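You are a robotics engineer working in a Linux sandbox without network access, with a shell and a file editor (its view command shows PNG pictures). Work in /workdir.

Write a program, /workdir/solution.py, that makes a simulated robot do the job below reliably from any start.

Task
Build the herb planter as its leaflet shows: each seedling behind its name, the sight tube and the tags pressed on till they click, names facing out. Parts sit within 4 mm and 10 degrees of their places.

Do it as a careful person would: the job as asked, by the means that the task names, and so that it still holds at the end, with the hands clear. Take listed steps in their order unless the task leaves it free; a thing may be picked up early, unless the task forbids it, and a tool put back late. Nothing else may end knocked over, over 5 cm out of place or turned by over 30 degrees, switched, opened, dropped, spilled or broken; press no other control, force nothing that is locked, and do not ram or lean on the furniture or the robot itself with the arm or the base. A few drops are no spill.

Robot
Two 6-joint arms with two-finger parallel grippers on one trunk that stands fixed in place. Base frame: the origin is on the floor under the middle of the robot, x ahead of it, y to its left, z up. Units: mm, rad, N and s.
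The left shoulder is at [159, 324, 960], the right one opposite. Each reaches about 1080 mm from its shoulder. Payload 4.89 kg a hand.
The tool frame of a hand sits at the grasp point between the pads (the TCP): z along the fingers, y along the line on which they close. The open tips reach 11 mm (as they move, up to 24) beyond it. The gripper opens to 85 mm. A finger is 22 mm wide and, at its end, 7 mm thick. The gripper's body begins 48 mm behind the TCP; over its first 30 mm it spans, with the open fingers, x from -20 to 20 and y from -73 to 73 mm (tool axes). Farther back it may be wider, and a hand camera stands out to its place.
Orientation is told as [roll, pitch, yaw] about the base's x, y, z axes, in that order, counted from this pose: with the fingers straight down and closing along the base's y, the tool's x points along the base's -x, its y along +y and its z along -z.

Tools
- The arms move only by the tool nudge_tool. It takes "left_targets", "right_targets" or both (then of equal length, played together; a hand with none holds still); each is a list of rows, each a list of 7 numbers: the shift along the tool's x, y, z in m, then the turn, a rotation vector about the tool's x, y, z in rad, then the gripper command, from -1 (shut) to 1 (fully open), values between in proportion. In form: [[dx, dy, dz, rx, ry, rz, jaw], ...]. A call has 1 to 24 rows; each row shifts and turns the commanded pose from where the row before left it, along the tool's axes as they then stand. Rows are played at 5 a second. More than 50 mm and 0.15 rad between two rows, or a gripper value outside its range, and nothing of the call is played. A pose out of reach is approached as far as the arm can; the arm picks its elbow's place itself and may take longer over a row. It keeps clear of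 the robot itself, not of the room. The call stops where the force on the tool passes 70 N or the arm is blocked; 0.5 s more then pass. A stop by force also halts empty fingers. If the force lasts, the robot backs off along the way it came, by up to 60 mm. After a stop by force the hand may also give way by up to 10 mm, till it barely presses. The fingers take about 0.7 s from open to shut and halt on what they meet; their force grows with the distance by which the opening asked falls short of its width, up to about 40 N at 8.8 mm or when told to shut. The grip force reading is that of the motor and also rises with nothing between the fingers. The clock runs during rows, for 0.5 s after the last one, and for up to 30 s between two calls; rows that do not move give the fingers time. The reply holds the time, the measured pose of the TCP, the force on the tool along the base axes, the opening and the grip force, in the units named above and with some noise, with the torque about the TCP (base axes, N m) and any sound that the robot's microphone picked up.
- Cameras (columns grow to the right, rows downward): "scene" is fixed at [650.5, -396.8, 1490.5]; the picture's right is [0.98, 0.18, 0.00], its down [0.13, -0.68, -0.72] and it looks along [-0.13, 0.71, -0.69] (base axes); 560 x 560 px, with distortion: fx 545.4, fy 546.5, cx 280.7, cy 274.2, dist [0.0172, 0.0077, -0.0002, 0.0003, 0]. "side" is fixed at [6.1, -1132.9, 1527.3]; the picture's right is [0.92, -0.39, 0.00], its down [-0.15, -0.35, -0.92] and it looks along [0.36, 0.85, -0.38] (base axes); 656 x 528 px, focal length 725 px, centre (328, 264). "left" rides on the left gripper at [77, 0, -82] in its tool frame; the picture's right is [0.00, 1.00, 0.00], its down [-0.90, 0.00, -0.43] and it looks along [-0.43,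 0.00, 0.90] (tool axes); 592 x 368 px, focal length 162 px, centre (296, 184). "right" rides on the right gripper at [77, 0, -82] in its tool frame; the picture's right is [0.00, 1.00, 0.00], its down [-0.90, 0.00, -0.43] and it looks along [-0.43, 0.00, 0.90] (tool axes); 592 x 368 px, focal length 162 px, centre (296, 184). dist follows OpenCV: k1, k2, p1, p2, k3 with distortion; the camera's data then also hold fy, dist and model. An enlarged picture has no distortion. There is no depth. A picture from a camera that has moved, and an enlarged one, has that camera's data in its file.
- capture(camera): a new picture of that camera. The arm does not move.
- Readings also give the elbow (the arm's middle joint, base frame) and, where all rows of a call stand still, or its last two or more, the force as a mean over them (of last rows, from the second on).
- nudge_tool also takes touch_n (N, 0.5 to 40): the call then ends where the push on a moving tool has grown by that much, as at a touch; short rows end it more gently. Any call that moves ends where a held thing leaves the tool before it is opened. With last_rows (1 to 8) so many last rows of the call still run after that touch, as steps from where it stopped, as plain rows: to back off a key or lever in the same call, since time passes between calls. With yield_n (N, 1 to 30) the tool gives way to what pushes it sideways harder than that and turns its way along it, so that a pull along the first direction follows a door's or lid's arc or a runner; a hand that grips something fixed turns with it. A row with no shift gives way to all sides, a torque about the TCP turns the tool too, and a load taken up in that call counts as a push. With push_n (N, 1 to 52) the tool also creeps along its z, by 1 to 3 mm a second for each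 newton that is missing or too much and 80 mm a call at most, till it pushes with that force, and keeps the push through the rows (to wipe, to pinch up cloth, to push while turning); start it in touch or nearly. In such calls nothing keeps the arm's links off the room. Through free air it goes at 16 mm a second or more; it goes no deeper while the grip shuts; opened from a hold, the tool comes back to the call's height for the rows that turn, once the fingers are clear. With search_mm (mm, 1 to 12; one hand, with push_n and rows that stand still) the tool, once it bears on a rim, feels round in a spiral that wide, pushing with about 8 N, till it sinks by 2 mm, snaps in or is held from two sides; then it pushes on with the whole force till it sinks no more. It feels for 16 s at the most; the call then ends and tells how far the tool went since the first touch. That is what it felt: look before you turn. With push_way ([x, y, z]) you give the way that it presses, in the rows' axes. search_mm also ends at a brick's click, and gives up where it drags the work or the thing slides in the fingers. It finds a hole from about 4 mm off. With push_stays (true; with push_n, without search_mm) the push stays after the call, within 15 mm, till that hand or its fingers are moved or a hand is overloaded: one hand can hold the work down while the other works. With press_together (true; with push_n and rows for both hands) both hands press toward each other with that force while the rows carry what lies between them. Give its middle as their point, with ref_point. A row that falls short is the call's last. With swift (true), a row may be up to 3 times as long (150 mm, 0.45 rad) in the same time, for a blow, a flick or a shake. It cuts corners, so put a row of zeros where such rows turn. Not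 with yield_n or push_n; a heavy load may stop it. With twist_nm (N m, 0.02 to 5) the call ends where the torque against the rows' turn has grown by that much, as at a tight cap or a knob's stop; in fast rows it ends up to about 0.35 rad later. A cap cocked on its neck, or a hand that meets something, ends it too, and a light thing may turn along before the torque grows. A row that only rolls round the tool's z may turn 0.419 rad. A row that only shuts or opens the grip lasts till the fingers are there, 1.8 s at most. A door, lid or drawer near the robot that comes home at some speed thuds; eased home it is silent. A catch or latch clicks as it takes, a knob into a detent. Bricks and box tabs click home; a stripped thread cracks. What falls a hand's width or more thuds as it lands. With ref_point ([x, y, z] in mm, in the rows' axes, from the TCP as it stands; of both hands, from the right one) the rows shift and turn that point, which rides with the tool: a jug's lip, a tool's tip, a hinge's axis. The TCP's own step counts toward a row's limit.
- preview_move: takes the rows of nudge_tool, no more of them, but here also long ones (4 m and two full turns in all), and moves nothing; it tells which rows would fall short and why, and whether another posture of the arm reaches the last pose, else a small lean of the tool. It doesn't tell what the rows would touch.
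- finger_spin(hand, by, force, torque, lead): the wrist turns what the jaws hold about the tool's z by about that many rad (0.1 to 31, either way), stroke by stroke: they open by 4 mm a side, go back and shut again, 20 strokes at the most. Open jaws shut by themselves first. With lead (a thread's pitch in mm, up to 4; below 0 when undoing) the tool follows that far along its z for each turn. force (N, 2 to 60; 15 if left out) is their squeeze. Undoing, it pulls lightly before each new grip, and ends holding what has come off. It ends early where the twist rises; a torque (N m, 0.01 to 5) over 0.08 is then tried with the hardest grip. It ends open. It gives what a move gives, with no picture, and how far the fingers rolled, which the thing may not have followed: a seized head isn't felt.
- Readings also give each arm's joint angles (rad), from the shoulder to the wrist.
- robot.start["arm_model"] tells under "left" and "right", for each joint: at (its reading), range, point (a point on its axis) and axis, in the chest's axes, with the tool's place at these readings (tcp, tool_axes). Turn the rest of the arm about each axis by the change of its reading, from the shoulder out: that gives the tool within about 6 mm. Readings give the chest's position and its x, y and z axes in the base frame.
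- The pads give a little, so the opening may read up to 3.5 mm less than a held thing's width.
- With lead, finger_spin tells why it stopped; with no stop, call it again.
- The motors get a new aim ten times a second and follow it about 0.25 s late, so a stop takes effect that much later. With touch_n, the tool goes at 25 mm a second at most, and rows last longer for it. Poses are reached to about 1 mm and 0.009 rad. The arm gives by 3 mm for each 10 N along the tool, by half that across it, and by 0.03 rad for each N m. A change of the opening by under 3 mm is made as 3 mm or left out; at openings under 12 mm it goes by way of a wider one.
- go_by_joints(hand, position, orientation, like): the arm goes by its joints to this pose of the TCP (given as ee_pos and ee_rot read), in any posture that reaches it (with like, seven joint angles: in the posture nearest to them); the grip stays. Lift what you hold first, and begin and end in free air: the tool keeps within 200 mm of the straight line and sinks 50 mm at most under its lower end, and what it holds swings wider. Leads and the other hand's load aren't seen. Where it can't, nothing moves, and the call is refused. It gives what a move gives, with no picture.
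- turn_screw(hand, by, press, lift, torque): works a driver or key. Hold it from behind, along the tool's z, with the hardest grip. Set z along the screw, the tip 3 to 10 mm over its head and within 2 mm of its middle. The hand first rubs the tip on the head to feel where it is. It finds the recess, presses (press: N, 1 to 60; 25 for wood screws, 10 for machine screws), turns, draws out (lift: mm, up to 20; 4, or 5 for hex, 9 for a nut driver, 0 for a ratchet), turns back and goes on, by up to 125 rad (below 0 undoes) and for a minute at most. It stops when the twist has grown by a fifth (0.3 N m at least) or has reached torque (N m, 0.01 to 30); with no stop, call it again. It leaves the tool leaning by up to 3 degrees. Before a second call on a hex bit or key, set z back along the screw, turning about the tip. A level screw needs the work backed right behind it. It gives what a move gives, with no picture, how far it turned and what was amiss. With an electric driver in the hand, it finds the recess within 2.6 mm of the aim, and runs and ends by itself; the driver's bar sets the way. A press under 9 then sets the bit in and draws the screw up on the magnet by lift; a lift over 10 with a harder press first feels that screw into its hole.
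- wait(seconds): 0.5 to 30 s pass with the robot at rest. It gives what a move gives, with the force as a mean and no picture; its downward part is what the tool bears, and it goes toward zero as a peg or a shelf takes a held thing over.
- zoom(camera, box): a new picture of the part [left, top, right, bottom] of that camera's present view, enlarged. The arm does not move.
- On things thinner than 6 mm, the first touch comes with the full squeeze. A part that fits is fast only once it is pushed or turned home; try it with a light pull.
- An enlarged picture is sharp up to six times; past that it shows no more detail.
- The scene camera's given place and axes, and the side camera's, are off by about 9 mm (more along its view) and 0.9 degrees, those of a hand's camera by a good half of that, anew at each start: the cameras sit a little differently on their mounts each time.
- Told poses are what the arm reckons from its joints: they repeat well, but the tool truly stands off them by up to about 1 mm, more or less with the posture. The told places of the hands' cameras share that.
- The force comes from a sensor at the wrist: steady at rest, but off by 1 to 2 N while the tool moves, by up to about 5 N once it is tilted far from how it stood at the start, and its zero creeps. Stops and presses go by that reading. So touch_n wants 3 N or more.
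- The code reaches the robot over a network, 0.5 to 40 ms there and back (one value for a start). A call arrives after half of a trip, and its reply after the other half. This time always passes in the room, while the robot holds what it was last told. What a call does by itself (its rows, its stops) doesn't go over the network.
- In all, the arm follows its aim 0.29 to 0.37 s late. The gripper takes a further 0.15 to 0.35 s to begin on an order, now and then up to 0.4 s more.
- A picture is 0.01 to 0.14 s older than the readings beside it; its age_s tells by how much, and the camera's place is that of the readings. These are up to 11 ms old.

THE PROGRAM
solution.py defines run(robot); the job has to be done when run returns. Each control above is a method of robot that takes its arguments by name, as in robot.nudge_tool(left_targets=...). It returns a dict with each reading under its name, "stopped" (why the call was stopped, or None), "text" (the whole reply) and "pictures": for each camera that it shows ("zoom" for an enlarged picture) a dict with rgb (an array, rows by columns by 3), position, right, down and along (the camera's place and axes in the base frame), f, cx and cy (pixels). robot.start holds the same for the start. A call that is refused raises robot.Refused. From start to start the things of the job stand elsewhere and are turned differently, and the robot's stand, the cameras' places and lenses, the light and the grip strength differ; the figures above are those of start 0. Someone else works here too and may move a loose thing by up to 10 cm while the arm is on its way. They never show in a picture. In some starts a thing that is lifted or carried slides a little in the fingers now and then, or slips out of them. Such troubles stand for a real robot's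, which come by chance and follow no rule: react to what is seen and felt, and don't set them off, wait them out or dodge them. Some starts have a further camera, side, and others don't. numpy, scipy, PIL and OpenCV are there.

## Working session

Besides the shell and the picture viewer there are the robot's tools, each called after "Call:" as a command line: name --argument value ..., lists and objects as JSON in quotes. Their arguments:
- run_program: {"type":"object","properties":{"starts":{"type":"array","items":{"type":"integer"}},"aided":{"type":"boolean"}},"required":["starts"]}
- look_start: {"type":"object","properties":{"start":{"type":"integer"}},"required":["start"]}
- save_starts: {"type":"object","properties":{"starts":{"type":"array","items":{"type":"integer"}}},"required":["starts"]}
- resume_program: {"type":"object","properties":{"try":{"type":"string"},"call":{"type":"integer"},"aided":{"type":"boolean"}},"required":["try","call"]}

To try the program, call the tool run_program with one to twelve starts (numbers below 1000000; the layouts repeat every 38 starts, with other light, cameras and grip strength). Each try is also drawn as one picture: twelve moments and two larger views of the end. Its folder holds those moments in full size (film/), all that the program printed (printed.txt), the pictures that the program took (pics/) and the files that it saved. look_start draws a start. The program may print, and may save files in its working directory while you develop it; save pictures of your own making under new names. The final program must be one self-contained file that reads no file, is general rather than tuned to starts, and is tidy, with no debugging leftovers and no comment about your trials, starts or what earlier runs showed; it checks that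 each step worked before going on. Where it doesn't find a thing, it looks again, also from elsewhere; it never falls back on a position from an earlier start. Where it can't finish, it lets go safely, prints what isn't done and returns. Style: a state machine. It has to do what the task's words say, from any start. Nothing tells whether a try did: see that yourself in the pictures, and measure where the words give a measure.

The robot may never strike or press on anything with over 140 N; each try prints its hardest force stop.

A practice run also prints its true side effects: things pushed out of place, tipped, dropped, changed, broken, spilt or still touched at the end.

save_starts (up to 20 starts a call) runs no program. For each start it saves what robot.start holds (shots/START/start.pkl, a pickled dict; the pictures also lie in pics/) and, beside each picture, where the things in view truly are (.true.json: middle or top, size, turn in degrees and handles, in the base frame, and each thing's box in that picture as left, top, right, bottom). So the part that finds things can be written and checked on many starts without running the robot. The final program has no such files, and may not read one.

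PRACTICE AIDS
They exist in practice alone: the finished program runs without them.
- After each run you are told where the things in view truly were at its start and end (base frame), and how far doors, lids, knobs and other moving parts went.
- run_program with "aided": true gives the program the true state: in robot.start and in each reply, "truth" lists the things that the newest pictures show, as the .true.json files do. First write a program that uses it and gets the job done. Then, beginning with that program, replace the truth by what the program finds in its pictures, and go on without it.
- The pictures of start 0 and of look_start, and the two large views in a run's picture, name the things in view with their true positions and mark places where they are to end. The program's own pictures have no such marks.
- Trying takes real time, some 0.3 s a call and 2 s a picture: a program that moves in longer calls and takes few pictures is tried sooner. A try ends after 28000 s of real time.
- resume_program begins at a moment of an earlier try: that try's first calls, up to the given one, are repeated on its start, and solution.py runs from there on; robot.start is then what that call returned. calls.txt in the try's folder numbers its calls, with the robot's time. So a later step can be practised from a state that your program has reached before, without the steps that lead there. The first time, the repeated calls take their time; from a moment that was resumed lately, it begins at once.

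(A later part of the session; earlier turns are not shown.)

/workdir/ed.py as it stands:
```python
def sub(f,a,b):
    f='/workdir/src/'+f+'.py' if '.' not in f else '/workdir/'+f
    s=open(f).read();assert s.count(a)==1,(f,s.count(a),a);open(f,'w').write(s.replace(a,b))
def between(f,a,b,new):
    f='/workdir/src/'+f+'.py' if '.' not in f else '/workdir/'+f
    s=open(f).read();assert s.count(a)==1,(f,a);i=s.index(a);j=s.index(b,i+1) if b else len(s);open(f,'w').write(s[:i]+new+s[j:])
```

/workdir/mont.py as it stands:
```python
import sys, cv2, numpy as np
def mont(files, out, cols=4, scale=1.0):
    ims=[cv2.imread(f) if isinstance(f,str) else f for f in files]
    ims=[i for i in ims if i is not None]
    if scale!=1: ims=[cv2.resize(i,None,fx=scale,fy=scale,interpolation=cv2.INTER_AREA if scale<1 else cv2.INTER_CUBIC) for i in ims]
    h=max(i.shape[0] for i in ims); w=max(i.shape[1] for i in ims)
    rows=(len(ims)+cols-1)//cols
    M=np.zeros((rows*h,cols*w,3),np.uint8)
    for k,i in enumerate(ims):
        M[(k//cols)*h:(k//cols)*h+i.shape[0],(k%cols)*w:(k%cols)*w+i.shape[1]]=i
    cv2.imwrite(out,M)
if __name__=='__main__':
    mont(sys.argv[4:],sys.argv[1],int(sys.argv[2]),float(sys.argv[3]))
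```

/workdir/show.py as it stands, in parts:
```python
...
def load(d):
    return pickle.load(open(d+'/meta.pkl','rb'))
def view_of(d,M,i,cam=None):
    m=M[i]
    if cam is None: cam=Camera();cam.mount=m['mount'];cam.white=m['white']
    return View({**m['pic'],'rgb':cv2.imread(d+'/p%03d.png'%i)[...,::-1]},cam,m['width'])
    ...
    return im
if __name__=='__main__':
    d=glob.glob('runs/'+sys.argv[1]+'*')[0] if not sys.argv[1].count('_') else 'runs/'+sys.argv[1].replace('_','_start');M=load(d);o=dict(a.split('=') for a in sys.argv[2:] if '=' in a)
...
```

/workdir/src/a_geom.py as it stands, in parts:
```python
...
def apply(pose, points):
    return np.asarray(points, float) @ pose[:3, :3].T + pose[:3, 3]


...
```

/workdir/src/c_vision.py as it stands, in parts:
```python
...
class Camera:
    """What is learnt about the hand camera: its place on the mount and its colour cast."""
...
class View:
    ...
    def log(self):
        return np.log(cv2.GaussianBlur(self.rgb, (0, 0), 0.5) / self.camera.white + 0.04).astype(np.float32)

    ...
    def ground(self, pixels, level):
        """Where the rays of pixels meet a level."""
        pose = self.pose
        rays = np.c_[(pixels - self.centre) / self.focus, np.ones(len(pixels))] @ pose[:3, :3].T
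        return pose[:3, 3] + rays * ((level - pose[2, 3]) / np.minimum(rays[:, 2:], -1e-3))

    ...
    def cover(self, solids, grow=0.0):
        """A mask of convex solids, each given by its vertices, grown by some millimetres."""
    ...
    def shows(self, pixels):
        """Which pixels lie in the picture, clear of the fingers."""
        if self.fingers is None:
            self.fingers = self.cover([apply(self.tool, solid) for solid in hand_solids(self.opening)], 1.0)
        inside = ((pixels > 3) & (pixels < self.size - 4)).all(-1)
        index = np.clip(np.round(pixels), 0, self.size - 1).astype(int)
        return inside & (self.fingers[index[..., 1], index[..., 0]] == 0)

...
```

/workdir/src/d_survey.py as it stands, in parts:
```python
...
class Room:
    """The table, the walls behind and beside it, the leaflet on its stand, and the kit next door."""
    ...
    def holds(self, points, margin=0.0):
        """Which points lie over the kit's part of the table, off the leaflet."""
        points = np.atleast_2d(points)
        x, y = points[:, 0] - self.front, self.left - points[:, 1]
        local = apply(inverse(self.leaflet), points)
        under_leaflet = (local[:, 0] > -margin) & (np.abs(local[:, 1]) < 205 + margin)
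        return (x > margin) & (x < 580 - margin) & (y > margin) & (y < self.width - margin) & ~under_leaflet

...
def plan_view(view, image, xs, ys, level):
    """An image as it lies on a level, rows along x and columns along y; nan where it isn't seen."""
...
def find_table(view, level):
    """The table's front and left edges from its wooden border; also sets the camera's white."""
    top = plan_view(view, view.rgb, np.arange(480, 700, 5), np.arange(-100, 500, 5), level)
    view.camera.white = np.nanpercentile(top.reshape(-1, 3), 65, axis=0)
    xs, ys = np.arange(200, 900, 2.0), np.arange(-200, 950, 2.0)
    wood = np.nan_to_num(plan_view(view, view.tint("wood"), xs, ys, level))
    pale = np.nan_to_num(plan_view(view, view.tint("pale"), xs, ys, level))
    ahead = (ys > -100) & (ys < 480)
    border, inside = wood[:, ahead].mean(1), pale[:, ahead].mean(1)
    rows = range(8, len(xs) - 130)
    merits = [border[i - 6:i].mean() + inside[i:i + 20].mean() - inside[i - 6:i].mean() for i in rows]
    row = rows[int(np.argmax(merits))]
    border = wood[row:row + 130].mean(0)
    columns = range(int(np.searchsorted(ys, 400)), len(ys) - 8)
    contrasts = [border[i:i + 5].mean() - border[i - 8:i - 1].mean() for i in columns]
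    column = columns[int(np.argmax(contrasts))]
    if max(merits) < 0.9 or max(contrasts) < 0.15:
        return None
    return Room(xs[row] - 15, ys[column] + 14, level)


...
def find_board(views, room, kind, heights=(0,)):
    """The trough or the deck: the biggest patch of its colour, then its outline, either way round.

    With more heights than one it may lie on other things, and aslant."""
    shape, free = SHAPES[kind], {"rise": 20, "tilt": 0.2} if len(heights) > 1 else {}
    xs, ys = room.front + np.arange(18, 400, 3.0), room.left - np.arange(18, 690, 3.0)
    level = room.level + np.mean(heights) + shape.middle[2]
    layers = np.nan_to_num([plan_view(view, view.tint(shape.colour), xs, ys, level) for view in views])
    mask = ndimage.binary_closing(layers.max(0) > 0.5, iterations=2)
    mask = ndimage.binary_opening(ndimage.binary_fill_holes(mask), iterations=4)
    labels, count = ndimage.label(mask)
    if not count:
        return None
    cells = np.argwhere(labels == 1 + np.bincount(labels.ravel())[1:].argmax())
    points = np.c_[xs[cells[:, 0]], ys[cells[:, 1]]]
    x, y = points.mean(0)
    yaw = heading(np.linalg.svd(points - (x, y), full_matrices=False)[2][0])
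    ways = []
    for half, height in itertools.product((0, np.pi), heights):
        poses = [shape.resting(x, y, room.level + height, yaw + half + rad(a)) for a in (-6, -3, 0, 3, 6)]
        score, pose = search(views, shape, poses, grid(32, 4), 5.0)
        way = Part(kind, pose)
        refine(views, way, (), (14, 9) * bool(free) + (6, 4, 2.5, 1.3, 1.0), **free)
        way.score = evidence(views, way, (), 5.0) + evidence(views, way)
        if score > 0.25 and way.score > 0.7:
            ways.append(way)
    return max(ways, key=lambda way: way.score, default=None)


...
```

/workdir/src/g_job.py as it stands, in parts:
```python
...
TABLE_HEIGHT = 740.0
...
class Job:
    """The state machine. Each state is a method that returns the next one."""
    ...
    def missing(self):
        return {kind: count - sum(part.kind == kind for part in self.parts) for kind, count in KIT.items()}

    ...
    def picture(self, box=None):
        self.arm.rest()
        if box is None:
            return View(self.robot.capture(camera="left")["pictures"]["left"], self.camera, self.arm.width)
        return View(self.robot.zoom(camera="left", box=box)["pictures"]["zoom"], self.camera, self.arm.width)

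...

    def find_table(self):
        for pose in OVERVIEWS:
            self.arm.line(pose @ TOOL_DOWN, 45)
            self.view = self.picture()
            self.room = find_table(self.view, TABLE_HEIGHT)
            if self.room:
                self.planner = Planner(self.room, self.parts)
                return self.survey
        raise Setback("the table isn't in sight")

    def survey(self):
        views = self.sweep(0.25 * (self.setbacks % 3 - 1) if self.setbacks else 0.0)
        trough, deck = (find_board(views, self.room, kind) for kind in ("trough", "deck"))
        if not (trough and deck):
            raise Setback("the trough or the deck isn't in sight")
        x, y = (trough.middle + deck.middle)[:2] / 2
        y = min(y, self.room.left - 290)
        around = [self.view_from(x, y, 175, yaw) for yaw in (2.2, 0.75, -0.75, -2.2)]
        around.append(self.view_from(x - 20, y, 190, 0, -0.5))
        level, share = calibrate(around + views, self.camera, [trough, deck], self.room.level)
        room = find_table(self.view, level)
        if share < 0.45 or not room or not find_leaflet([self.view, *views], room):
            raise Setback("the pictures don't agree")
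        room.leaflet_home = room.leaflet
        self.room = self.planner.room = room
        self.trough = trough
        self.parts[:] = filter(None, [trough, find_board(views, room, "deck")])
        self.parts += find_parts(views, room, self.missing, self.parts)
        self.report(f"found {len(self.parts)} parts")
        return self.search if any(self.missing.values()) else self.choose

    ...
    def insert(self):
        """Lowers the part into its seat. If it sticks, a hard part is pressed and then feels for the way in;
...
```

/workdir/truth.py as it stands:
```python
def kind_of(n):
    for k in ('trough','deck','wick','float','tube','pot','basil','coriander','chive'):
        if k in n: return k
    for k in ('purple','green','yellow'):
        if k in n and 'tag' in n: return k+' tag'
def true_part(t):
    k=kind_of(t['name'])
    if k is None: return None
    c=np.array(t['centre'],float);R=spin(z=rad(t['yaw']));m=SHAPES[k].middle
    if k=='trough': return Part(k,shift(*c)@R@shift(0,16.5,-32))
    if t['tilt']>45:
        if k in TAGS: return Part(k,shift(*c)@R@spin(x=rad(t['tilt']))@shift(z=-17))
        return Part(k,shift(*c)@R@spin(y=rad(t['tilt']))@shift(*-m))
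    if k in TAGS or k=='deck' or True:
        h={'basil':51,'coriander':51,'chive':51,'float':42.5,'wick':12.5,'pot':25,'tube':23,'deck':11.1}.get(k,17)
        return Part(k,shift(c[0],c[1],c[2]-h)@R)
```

View /workdir/v/a.png

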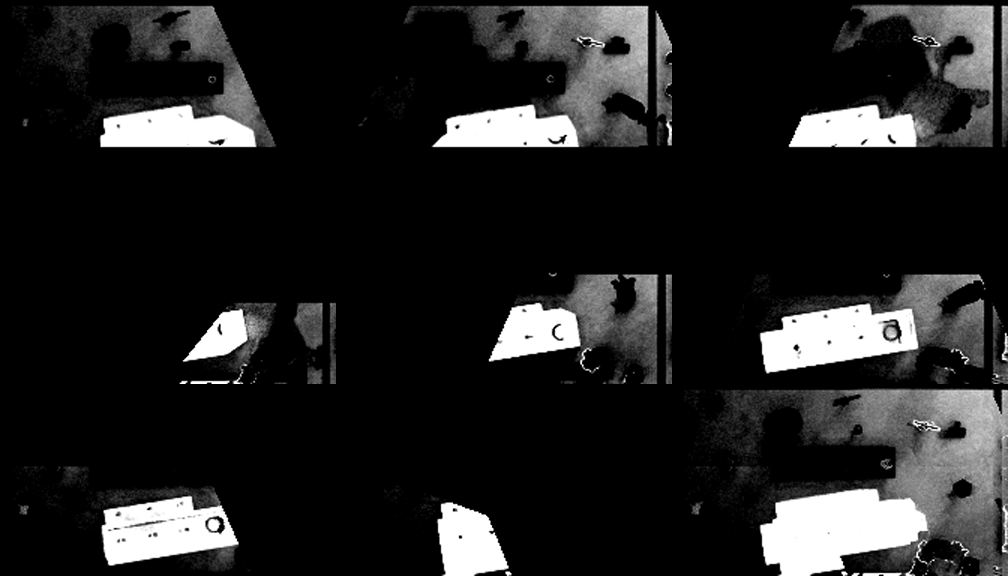

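```bash
cd /workdir && cat > t_col.py <<'EOF'
import sys
exec(open('show.py').read().split("if __name__")[0])
seen=set()
for d in sorted(glob.glob('runs/021_start*'))+sorted(glob.glob('runs/020_start*'))+sorted(glob.glob('runs/019_start*'))+sorted(glob.glob('runs/018_start*')):
    n=d.split('start')[1]
    if n in seen: continue
    seen.add(n)
    M=load(d);cam=Camera();cam.white=M[1]['white'];cam.mount=M[min(20,len(M)-1)]['mount']
    views=[view_of(d,M,i,cam) for i in range(1,9)]
    room=Room(*M[1]['room'][:3]);room.leaflet=M[min(20,len(M)-1)]['room'][3]
    T={}
    for m in M[:9]:
        for t in m['truth']:
            p=true_part(t)
            if p: T[(t['name'],tuple(np.round(np.array(t['centre'])/10)))]=p
    ps=list(T.values());tr=[p for p in ps if p.kind=='trough'][0]
    A=[];B=[]
    for v in views:
        r,g,b=v.log.transpose(2,0,1);f=np.stack([r-g,b-g,np.log(np.exp(v.log).mean(2))],-1)
        px=np.argwhere(np.ones(r.shape))[::7,::-1].astype(float);ix=px.astype(int)
        G=v.ground(px,740);cov=v.cover([apply(p.pose,q.vertices) for p in ps for q in p.shape.pieces],8)
        ok=v.shows(px)&room.holds(G,35)&(cov[ix[:,1],ix[:,0]]==0)&(G[:,0]<room.front+370)&(G[:,1]>room.left-660)
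        A.append(f[ix[ok,1],ix[ok,0]])
        c=cv2.erode(v.cover([apply(tr.pose,q.vertices) for q in tr.shape.pieces]),np.ones((9,9)))&(1-v.cover([apply(p.pose,q.vertices) for p in ps if p is not tr for q in p.shape.pieces],3))
        ok=v.shows(px)&(c[ix[:,1],ix[:,0]]>0);B.append(f[ix[ok,1],ix[ok,0]])
    A=np.vstack(A);B=np.vstack(B);q=lambda a,p:np.percentile(a,p).round(2)
    print(n.rjust(2),cam.white.round(),'table r',q(A[:,0],[1,50,99]),'b',q(A[:,1],[1,50,99]),'l',q(A[:,2],[1,50,99]),'trough r',q(B[:,0],[50,90,97]))
EOF
python3 t_col.py
```

```text
10 [184. 164. 126.] table r [-0.02  0.02  0.14] b [-0.1  -0.    0.12] l [-0.9  -0.13  0.08] trough r [-0.42 -0.08 -0.01]
11 [201. 172. 130.] table r [-0.03  0.01  0.14] b [-0.09  0.01  0.14] l [-0.76 -0.07  0.2 ] trough r [-0.41 -0.09 -0.01]
12 [150. 119.  82.] table r [-0.09 -0.04  0.05] b [-0.04  0.03  0.19] l [-0.73  0.04  0.28] trough r [-0.53 -0.15 -0.07]
16 [211. 172. 117.] table r [-0.08 -0.05  0.07] b [-0.15  0.07  0.21] l [-0.67 -0.    0.2 ] trough r [-0.49 -0.14 -0.08]
17 [167. 139.  98.] table r [-0.06 -0.03  0.06] b [-0.06  0.03  0.19] l [-0.72 -0.02  0.16] trough r [-0.55 -0.18 -0.06]
18 [193. 162. 122.] table r [-0.02  0.03  0.14] b [-0.08 -0.02  0.11] l [-0.81 -0.14  0.15] trough r [-0.43 -0.09 -0.  ]
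20 [199. 160. 111.] table r [-0.09 -0.04  0.06] b [-0.05  0.05  0.19] l [-0.58  0.07  0.26] trough r [-0.5  -0.15 -0.07]
21 [173. 151. 110.] table r [-0.04  0.    0.11] b [-0.09  0.01  0.16] l [-0.68  0.02  0.27] trough r [-0.45 -0.1  -0.03]
22 [204. 176. 125.] table r [-0.04  0.02  0.19] b [-0.36  0.03  0.19] l [-0.75 -0.12  0.17] trough r [-0.46 -0.08 -0.03]
 4 [170. 147. 103.] table r [-0.07 -0.03  0.15] b [-0.3   0.05  0.21] l [-0.63  0.11  0.36] trough r [-0.46 -0.12 -0.07]
 5 [147. 121.  83.] table r [-0.08 -0.04  0.17] b [-0.34  0.04  0.23] l [-0.68  0.06  0.31] trough r [-0.55 -0.17 -0.09]
 9 [184. 150. 110.] table r [-0.07 -0.03  0.09] b [-0.04  0.03  0.15] l [-0.59  0.04  0.24] trough r [-0.48 -0.14 -0.06]
 0 [190. 161. 120.] table r [-0.02  0.02  0.11] b [-0.09 -0.01  0.1 ] l [-0.73 -0.09  0.19] trough r [-0.33 -0.07 -0.01]
14 [179. 147. 112.] table r [-0.06 -0.02  0.11] b [-0.07  0.01  0.11] l [-0.84 -0.04  0.16] trough r [-0.43 -0.11 -0.05]
 2 [240. 202. 147.] table r [-0.04 -0.01  0.09] b [-0.09  0.03  0.18] l [-0.61 -0.06  0.09] trough r [-0.47 -0.12 -0.04]
 3 [165. 135.  93.] table r [-0.08 -0.03  0.07] b [-0.07  0.05  0.21] l [-0.66  0.05  0.29] trough r [-0.51 -0.15 -0.07]
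30 [162. 135.  99.] table r [-0.06 -0.01  0.09] b [-0.06  0.02  0.16] l [-0.66  0.08  0.33] trough r [-0.49 -0.14 -0.07]
32 [205. 179. 131.] table r [-0.03  0.02  0.14] b [-0.15 -0.    0.15] l [-0.64 -0.1   0.19] trough r [-0.45 -0.09 -0.03]
33 [205. 170. 126.] table r [-0.04 -0.    0.1 ] b [-0.06  0.01  0.14] l [-0.86 -0.1   0.14] trough r [-0.41 -0.1  -0.02]
34 [178. 159. 118.] table r [-0.06 -0.02  0.09] b [-0.14  0.02  0.13] l [-0.66  0.04  0.25] trough r [-0.47 -0.13 -0.06]
36 [190. 159. 114.] table r [-0.05 -0.01  0.08] b [-0.05  0.01  0.15] l [-0.69 -0.05  0.16] trough r [-0.45 -0.12 -0.04]
 6 [183. 160. 117.] table r [-0.03  0.02  0.2 ] b [-0.36 -0.    0.16] l [-0.7  -0.11  0.14] trough r [-0.45 -0.09 -0.02]
 7 [144. 119.  80.] table r [-0.07 -0.03  0.05] b [-0.08  0.03  0.18] l [-0.71  0.06  0.34] trough r [-0.49 -0.14 -0.08]
 8 [186. 159. 116.] table r [-0.04  0.01  0.11] b [-0.08  0.01  0.16] l [-0.92 -0.07  0.14] trough r [-0.41 -0.09 -0.03]
15 [220. 188. 135.] table r [-0.06 -0.01  0.17] b [-0.33  0.01  0.18] l [-0.77 -0.07  0.16] trough r [-0.47 -0.13 -0.06]
19 [197. 169. 131.] table r [-0.02  0.03  0.15] b [-0.09 -0.03  0.08] l [-0.84 -0.1   0.16] trough r [-0.38 -0.06  0.  ]
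 1 [163. 143. 103.] table r [-0.05 -0.01  0.1 ] b [-0.07  0.01  0.15] l [-0.79  0.01  0.27] trough r [-0.46 -0.11 -0.05]
13 [193. 152. 101.] table r [-0.09 -0.03  0.06] b [-0.03  0.06  0.21] l [-0.73 -0.01  0.26] trough r [-0.49 -0.14 -0.07]
35 [186. 162. 115.] table r [-0.07 -0.01  0.11] b [-0.23  0.03  0.2 ] l [-0.64 -0.07  0.19] trough r [-0.5  -0.12 -0.06]
```

```bash
cd /workdir && cat > /tmp/e4.py <<'EOF'
import sys;sys.path.insert(0,'/workdir')
from ed import *
between('d_survey','def find_table(','    xs, ys = np.arange(200, 900, 2.0)','''def table_colour(views, xs, ys, level):
    """The colour that most of a patch of the table has in some pictures."""
    return np.nanmedian(np.reshape([plan_view(view, view.rgb, xs, ys, level) for view in views], (-1, 3)), 0)


def find_table(view, level):
    """The table's front and left edges, from its wooden border."""
''')
sub('g_job','''            self.view = self.picture()
''','''            self.view = self.picture()
            self.camera.white = 1.05 * table_colour([self.view], np.arange(480, 700, 5), np.arange(-100, 500, 5), TABLE_HEIGHT)
''')
sub('g_job','''        trough, deck = (find_board''','''        self.camera.white = 1.04 * table_colour(views, self.room.front + np.arange(30, 360, 5),
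                                                self.room.left - np.arange(30, 660, 5), self.room.level)
        trough, deck = (find_board''')
sub('d_survey','layers.max(0) > 0.5, iterations=2)','layers.max(0) > 0.8, iterations=2)')
EOF
python3 /tmp/e4.py
cat > t_sv.py <<'EOF'
# offline survey on recorded pictures: python3 t_sv.py 021 020 ...
import sys,time
from multiprocessing import Pool
exec(open('show.py').read().split("if __name__")[0])
class FakeArm:
    reading={'time':0}
    def line(s,*a,**k): pass
def one(d):
    M=load(d);j=Job.__new__(Job);j.camera=Camera();j.arm=FakeArm();j.parts=[];j.seated={};j.setbacks=0;j.report=lambda t:None
    it=iter(range(len(M)))
    j.picture=lambda *a:view_of(d,M,next(it),j.camera);j.view_from=lambda *a:j.picture()
    T={}
    for m in M[:14]:
        for t in m['truth']:
            p=true_part(t)
            if p: T[(t['name'],tuple(np.round(np.array(t['centre'])/10)))]=p
    try: j.find_table();j.survey()
    except Exception as e: return d[5:]+' '+repr(e)+' '+str(j.camera.white.round())
    bad=[];low=[]
    for p in j.parts:
        e=min([np.linalg.norm(p.middle-q.middle) for q in T.values() if q.kind==p.kind],default=99)
        if e>4.5: bad.append((p.kind,int(e),round(float(p.score),2)))
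        elif p.score<.62: low.append((p.kind,round(float(p.score),2)))
    return ' '.join(map(str,(d[5:],(j.room.front,j.room.left)==tuple(M[min(20,len(M)-1)]['room'][:2]),(j.camera.white/M[1]['white']).round(2),'missing',[k for k,v in j.missing.items() if v],'bad',bad,'low',low)))
if __name__=='__main__':
    ds={}
    for r in sys.argv[1:]:
        for d in sorted(glob.glob('runs/'+r+'*')): ds.setdefault(d.split('start')[1],d)
    with Pool(2) as p:
        for l in p.imap(one,list(ds.values())): print(l,flush=True)
EOF
OMP_NUM_THREADS=1 python3 t_sv.py 021 020 019 018
```

```text
021_start10 True [0.75 0.7  0.64] missing ['wick'] bad [] low [('wick', 0.61), ('basil', 0.58), ('wick', 0.57), ('tube', 0.52)]
021_start11 True [0.84 0.79 0.74] missing [] bad [] low [('wick', 0.55)]
021_start12 False [0.9  0.89 0.86] missing [] bad [] low [('green tag', 0.6), ('yellow tag', 0.54), ('wick', 0.54), ('wick', 0.53)]
021_start16 Setback("the table isn't in sight") [163. 129.  81.]
021_start17 False [0.84 0.81 0.77] missing [] bad [] low [('wick', 0.49)]
021_start18 False [0.79 0.73 0.67] missing [] bad [] low [('float', 0.62), ('wick', 0.53)]
021_start20 Setback("the table isn't in sight") [161. 129.  77.]
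021_start21 True [0.86 0.82 0.78] missing [] bad [] low [('wick', 0.57), ('tube', 0.57), ('yellow tag', 0.55)]
021_start22 False [0.78 0.74 0.7 ] missing ['wick', 'pot', 'yellow tag'] bad [] low [('wick', 0.62), ('green tag', 0.62), ('wick', 0.54)]
021_start4 Setback("the table isn't in sight") [160. 132.  80.]
021_start5 False [0.84 0.84 0.83] missing ['wick'] bad [] low [('tube', 0.6), ('wick', 0.54)]
021_start9 False [0.9  0.88 0.84] missing ['yellow tag'] bad [('wick', 248, 0.44)] low [('tube', 0.61), ('purple tag', 0.6), ('green tag', 0.57)]
020_start0 False [0.83 0.77 0.73] missing [] bad [] low [('tube', 0.61), ('yellow tag', 0.46), ('wick', 0.43)]
020_start14 False [0.76 0.74 0.7 ] missing [] bad [] low [('wick', 0.57), ('tube', 0.55)]
020_start2 False [0.87 0.84 0.82] missing ['wick'] bad [] low [('wick', 0.62), ('wick', 0.62), ('tube', 0.58), ('purple tag', 0.54), ('green tag', 0.53)]
020_start3 Setback("the table isn't in sight") [131. 104.  67.]
020_start30 False [0.92 0.9  0.85] missing [] bad [] low []
020_start32 True [0.84 0.78 0.72] missing ['wick', 'pot'] bad [] low [('yellow tag', 0.59), ('tube', 0.53), ('purple tag', 0.43)]
020_start33 False [0.76 0.72 0.68] missing [] bad [] low [('wick', 0.43)]
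020_start34 False [0.86 0.84 0.79] missing [] bad [] low [('float', 0.57), ('wick', 0.51), ('tube', 0.5), ('green tag', 0.48)]
020_start36 False [0.85 0.82 0.76] missing [] bad [] low [('purple tag', 0.54), ('wick', 0.46)]
020_start6 False [0.85 0.8  0.74] missing [] bad [] low [('yellow tag', 0.42)]
020_start7 False [0.85 0.84 0.81] missing [] bad [] low [('wick', 0.52)]
020_start8 False [0.82 0.77 0.72] missing ['tube'] bad [('wick', 74, 0.58)] low [('wick', 0.62), ('wick', 0.54)]
019_start15 Setback("the table isn't in sight") [133. 112.  82.]
019_start19 True [0.78 0.72 0.64] missing [] bad [] low [('tube', 0.6), ('purple tag', 0.6), ('basil', 0.58), ('yellow tag', 0.55)]
018_start1 False [0.87 0.85 0.79] missing [] bad [] low [('tube', 0.58), ('green tag', 0.55), ('wick', 0.53), ('yellow tag', 0.44)]
018_start13 Setback("the table isn't in sight") [144. 110.  67.]
018_start35 False [0.83 0.8  0.77] missing ['wick', 'yellow tag'] bad [('float', 504, 0.51)] low []
```

```bash
cd /workdir && wc -l src/*.py && cat build.py && cat /tmp/e4.py
```

```text
   100 src/a_geom.py
   154 src/b_kit.py
   410 src/c_vision.py
   283 src/d_survey.py
   143 src/e_arm.py
   382 src/f_plan.py
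   541 src/g_job.py
  2013 total
import sys,glob
files=sorted(glob.glob('src/[a-%s]_*.py'%sys.argv[1]))+sys.argv[2:]
open('solution.py','w').write('\n\n'.join(open(f).read().strip('\n')+'\n' for f in files))
compile(open('solution.py').read(),'solution.py','exec')
import sys;sys.path.insert(0,'/workdir')
from ed import *
between('d_survey','def find_table(','    xs, ys = np.arange(200, 900, 2.0)','''def table_colour(views, xs, ys, level):
    """The colour that most of a patch of the table has in some pictures."""
    return np.nanmedian(np.reshape([plan_view(view, view.rgb, xs, ys, level) for view in views], (-1, 3)), 0)


def find_table(view, level):
    """The table's front and left edges, from its wooden border."""
''')
sub('g_job','''            self.view = self.picture()
''','''            self.view = self.picture()
            self.camera.white = 1.05 * table_colour([self.view], np.arange(480, 700, 5), np.arange(-100, 500, 5), TABLE_HEIGHT)
''')
sub('g_job','''        trough, deck = (find_board''','''        self.camera.white = 1.04 * table_colour(views, self.room.front + np.arange(30, 360, 5),
                                                self.room.left - np.arange(30, 660, 5), self.room.level)
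        trough, deck = (find_board''')
sub('d_survey','layers.max(0) > 0.5, iterations=2)','layers.max(0) > 0.8, iterations=2)')
```

```bash
cd /workdir && cat src/a_geom.py src/b_kit.py
```

```text
import copy
import functools
import itertools

import cv2
import numpy as np
from scipy import ndimage
from scipy.spatial.transform import Rotation

# ------------------------------------------------------------------ geometry
# Lengths are in mm and angles in rad. A pose is a 4 x 4 matrix.

rad = np.radians
UP = np.array([0.0, 0.0, 1.0])


def shift(x=0.0, y=0.0, z=0.0):
    pose = np.eye(4)
    pose[:3, 3] = x, y, z
    return pose


def spin(x=0.0, y=0.0, z=0.0):
    """The pose that turns by the rotation vector (x, y, z)."""
    pose = np.eye(4)
    pose[:3, :3] = cv2.Rodrigues(np.array([x, y, z], float))[0]
    return pose


def inverse(pose):
    back = np.eye(4)
    back[:3, :3] = pose[:3, :3].T
    back[:3, 3] = -pose[:3, 3] @ pose[:3, :3]
    return back


def apply(pose, points):
    return np.asarray(points, float) @ pose[:3, :3].T + pose[:3, 3]


def heading(vector):
    return float(np.arctan2(vector[1], vector[0]))


def wrap(angle):
    return (angle + np.pi) % (2 * np.pi) - np.pi


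def rotation_vector(pose):
    return Rotation.from_matrix(pose[:3, :3]).as_rotvec()


def circle(radius, z, x=0.0, y=0.0, count=48):
    a = np.linspace(0, 2 * np.pi, count, endpoint=False)
    return np.stack([x + radius * np.cos(a), y + radius * np.sin(a), np.full(count, float(z))], 1)


class Round:
    """A convex solid of revolution, given by the (radius, z) corners of its profile."""

    def __init__(self, colour, *profile, x=0.0, y=0.0):
        self.colour, self.x, self.y = colour, x, y
        self.vertices = np.vstack([circle(r, z, x, y) for r, z in profile])
        self.radius = max(r for r, _ in profile)
        self.low, self.high = profile[0][1], profile[-1][1]

    def skin(self):
        levels = np.linspace(self.low, self.high, int((self.high - self.low) / 20) + 2)
        return np.vstack([circle(self.radius, z, self.x, self.y, 10) for z in levels])

    def distance(self, p):
        side = np.hypot(p[:, 0] - self.x, p[:, 1] - self.y) - self.radius
        end = np.maximum(self.low - p[:, 2], p[:, 2] - self.high)
        return np.minimum(np.maximum(side, end), 0) + np.hypot(np.maximum(side, 0), np.maximum(end, 0))


class Block:
    """A box, given by its ranges along x, y and z."""

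    def __init__(self, colour, *ranges):
        self.colour = colour
        self.vertices = np.array(list(itertools.product(*ranges)), float)
        self.middle, self.half = np.mean(ranges, 1), np.ptp(ranges, axis=1) / 2

    def skin(self):
        return self.middle + list(itertools.product(*(np.linspace(-h, h, int(h / 10) + 2) for h in self.half)))

    def distance(self, p):
        d = np.abs(p - self.middle) - self.half
        return np.minimum(d.max(1), 0) + np.linalg.norm(np.maximum(d, 0), axis=1)


class Flat:
    """A convex patch of print, given by its (x, y) corners."""

    def __init__(self, colour, *corners):
        self.colour, self.vertices = colour, np.c_[np.array(corners, float), np.zeros(len(corners))]

    def skin(self):
        return self.vertices
# ------------------------------------------------------------------- the kit
# A part's frame lies in the middle of its foot, with z up. On the trough and the
# deck x points to the float's end; the shelf and the names are on the -y side.

STATIONS = (-94.0, -28.0, 38.0)     # pegs and holes along the trough
GAUGE = 102.0                       # the float's ring and the deck's bushing
SHELF_PEGS = -55.0
HERBS = ("basil", "coriander", "chive")
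TAGS = ("purple tag", "green tag", "yellow tag")
FOLIAGE = Round(None, (8, 55), (22, 72), (22, 102))


class Shape:
    """What a kind of part looks like and how it can rest on the table."""

    def __init__(self, pieces, rims=(), holes=(), lying=(), round_=True, body=None, snags=(), contrast=0.5):
        self.pieces = pieces        # convex solids; those with no colour only hide things
        self.body = body or pieces  # convex solids that block the robot and its sight
        self.snags = list(snags)    # further ones that only the fingers need to mind
        self.contrast = contrast    # the step in log colour at which one of its edges counts in full
        self.rims = rims            # further convex outlines that show from above, by their corners
        self.holes = np.array(holes, float).reshape(-1, 3)
        self.lying = [rad(a) for a in lying]
        self.round = round_
        self.solid = np.vstack([p.vertices for p in pieces if p.colour])
        self.middle = np.array([0, 0, self.solid[:, 2].max() / 2])
        corners = np.vstack([p.vertices for p in pieces])
        self.extent = np.linalg.norm(corners - self.middle, axis=1).max()
        self.colour = next(p.colour for p in pieces if p.colour)
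        self.skin = np.vstack([p.skin() for p in self.body])

    def resting(self, x, y, level, yaw=0.0, tip=0.0):
        """The pose with the middle over (x, y), tipped about its x, lying on that level."""
        pose = shift(x, y) @ spin(z=yaw) @ spin(x=tip) @ shift(*-self.middle)
        return shift(z=level - apply(pose, self.solid)[:, 2].min()) @ pose

    def squeezed(self, way, width):
        """A copy that is pressed to a width along a direction."""
        other, loss = copy.deepcopy(self), max(0, 1 - width / np.ptp(self.solid @ way))
        for vertices in [piece.vertices for piece in other.pieces] + other.rims:
            vertices -= loss * np.outer((vertices - self.middle) @ way, way)
        return other


def make_shapes():
    opening = np.array([(-131.5, -31.5, 63.5), (131.5, -31.5, 63.5), (131.5, 31.5, 63.5), (-131.5, 31.5, 63.5)])
    shelf = Block("teal", (-122.1, 65.8), (-67.8, -34.7), (0, 8))
    walls = [Block(None, (-134.7, 134.7), side, (0, 63.5)) for side in ((-34.7, -31.5), (31.5, 34.7))] \
        + [Block(None, end, (-34.7, 34.7), (0, 63.5)) for end in ((-134.7, -131.5), (131.5, 134.7))]
    pegs = [np.vstack([circle(4, foot, x, y), circle(4, top - 2, x, y), circle(2.7, top, x, y)])
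            for x in STATIONS for y, foot, top in ((0, 7.8, 25), (SHELF_PEGS, 8, 20.8))]
    pegs += [peg[-48:] for peg in pegs] + [circle(13.6, 14, GAUGE), circle(17, 14, GAUGE)]
    snags = [Round(None, (4, 0), (4, top), x=x, y=y) for x in STATIONS for y, top in ((0, 25), (SHELF_PEGS, 20.8))] \
        + [Round(None, (17, 0), (17, 14), x=GAUGE), Block(None, (-134.7, 134.7), (-34.7, 34.7), (0, 7.5))]
    seedling = Shape([Round("dark", (15.5, 0), (17.8, 11), (17.8, 55)), FOLIAGE], rims=[circle(17.8, 55)], lying=[90])
    shapes = {
        "trough": Shape([Block("teal", (-134.7, 134.7), (-34.7, 34.7), (0, 63.5)), shelf],
                        rims=[opening, *pegs], round_=False, body=walls + [shelf], snags=snags),
        "deck": Shape([Block("wood", (-130.9, 130.9), (-30.9, 30.9), (0, 13.3)),
                       Round(None, (8.5, 13.3), (8.5, 22.3), x=GAUGE)],
                      rims=[circle(22.4, 13.3, x) for x in STATIONS] + [circle(8.5, 22.3, GAUGE), circle(5.3, 22.3, GAUGE)],
                      holes=[(x, 0, 5) for x in STATIONS], round_=False),
        "wick": Shape([Round("dark", (10.9, 0), (10.9, 24.9))], rims=[circle(4.4, 24.9), circle(10.9, 24.9)], lying=[90]),
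        "float": Shape([Round("red", (3.3, 20.3), (3.3, 84.5)), Round("white", (13, 0), (13, 20.3))],
                       lying=[90, 98.5], contrast=0.2),
        "tube": Shape([Round("dark", (13.4, 0), (13.4, 9.3)), Round("dark", (12.2, 40.4), (12.2, 45.8))],
                      rims=[circle(13.4, 9.3), circle(12.2, 45.8)], lying=[91.7], body=[Round(None, (13.4, 0), (13.4, 45.8))]),
        "pot": Shape([Round("clay", (20.8, 0), (22.5, 39.1)), Round("clay", (25.9, 39.1), (25.9, 49.7))],
                     rims=[circle(18.65, 49.7), circle(25.9, 49.7)], lying=[82.6]),
    }
    shapes.update({herb: seedling for herb in HERBS})
    for tag in TAGS:
        colour = tag.split()[0]
        shapes[tag] = Shape([Round(colour, (9.5, 0), (9.5, 14.2)), Block(colour, (-24.5, 24.5), (-2.3, 2.3), (14.5, 33.8))],
                            lying=[108], round_=False)
    return shapes


SHAPES = make_shapes()
KIT = {"wick": 3, "float": 1, "deck": 1, "tube": 1, "pot": 3, **{kind: 1 for kind in HERBS + TAGS}}


class Part:
    def __init__(self, kind, pose, score=1.0):
        self.kind, self.shape, self.pose, self.score = kind, SHAPES[kind], pose, score
        self.read = False       # whether it is known on which face a tag bears its name

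    @property
    def middle(self):
        return apply(self.pose, self.shape.middle)

    @property
    def upright(self):
        return self.pose[2, 2] > 0.9

    @property
    def outline(self):
        return apply(self.pose, self.shape.solid)

    def distance(self, points):
        local = apply(inverse(self.pose), points)
        return np.min([piece.distance(local) for piece in self.shape.pieces], 0)

    def gap(self, points, snags=False):
        local = apply(inverse(self.pose), points)
        return np.min([piece.distance(local) for piece in self.shape.body + self.shape.snags * snags], 0)


# ------------------------------------------------------------------ the hand

TOOL_DOWN = np.diag([-1.0, 1.0, -1.0, 1.0])
CAMERA_IN_TOOL = shift(77, 0, -82) @ spin(y=rad(-25.53)) @ spin(z=np.pi / 2)
CAMERA_SIZE = np.array([592.0, 368.0])
CAMERA_FOCUS = 161.6
FULL_OPENING = 85.0


def tip_reach(opening):
    """How far the fingertips reach beyond the TCP; they swing on links."""
    return np.sqrt(57.5 ** 2 - (opening / 2 - 5.7) ** 2) - 33.2


def finger_links(opening):
    """The bars of one finger as (y, z) of both ends, half thickness and half width."""
    y, tip = opening / 2, tip_reach(opening)
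    knuckle = np.interp(opening, (0, 36, 60, 85), (56.6, 62, 64, 63.7)), np.interp(opening, (0, 85), (-63, -89))
    return [((y + 3.5, tip - 3.5), (y + 3.5, tip - 36), 3.5, 11),
            ((y + 10, tip - 10), (y + 10, tip - 40), 3.5, 7),
            ((y + 8.5, tip - 45), (y + 27, tip - 51), 6, 14),
            ((y + 27, tip - 51), knuckle, 6, 14),
            ((y + 8.5, tip - 45), (13.3, -79), 6, 19.5)]


def hand_solids(opening):
    """Convex pieces of the fingers and the palm in the tool's frame."""
    solids = [Block(None, (-20, 20), (-30, 30), (-75, -48)).vertices]
    for *ends, thick, wide in finger_links(opening):
        bar = np.array([(x, y + dy, z + dz) for y, z in ends for x in (-wide, wide)
                        for dy in (-thick, thick) for dz in (-thick, thick)])
        solids += [bar, bar * (1, -1, 1)]
    return solids


@functools.lru_cache(None)
def hand_balls(opening):
    """Rows of (x, y, z, radius) that fill the gripper and its camera, in the tool's frame."""
    balls = [(x, opening / 2 + y, tip_reach(opening), 0) for x in (-11, 11) for y in (0, 7)]
    for start, end, thick, wide in finger_links(opening):
        along = np.linspace(start, end, int(np.hypot(*np.subtract(end, start)) / (1.8 * thick)) + 2)
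        across = np.linspace(thick - wide, wide - thick, int((wide - thick) / (1.1 * thick)) + 2)
        balls += [(x, y, z, thick) for y, z in along for x in across]
    balls += [(0, 12, -66, 20), (0, 15, -100, 32), (-43, 7, -95, 16), (-43, 7, -110, 16)]
    balls += [(x, -y, z, r) for x, y, z, r in balls]
    return np.array(balls + [(0, 0, -122, 40), (50, 0, -112, 13), (77, 0, -100, 21)], float)
```

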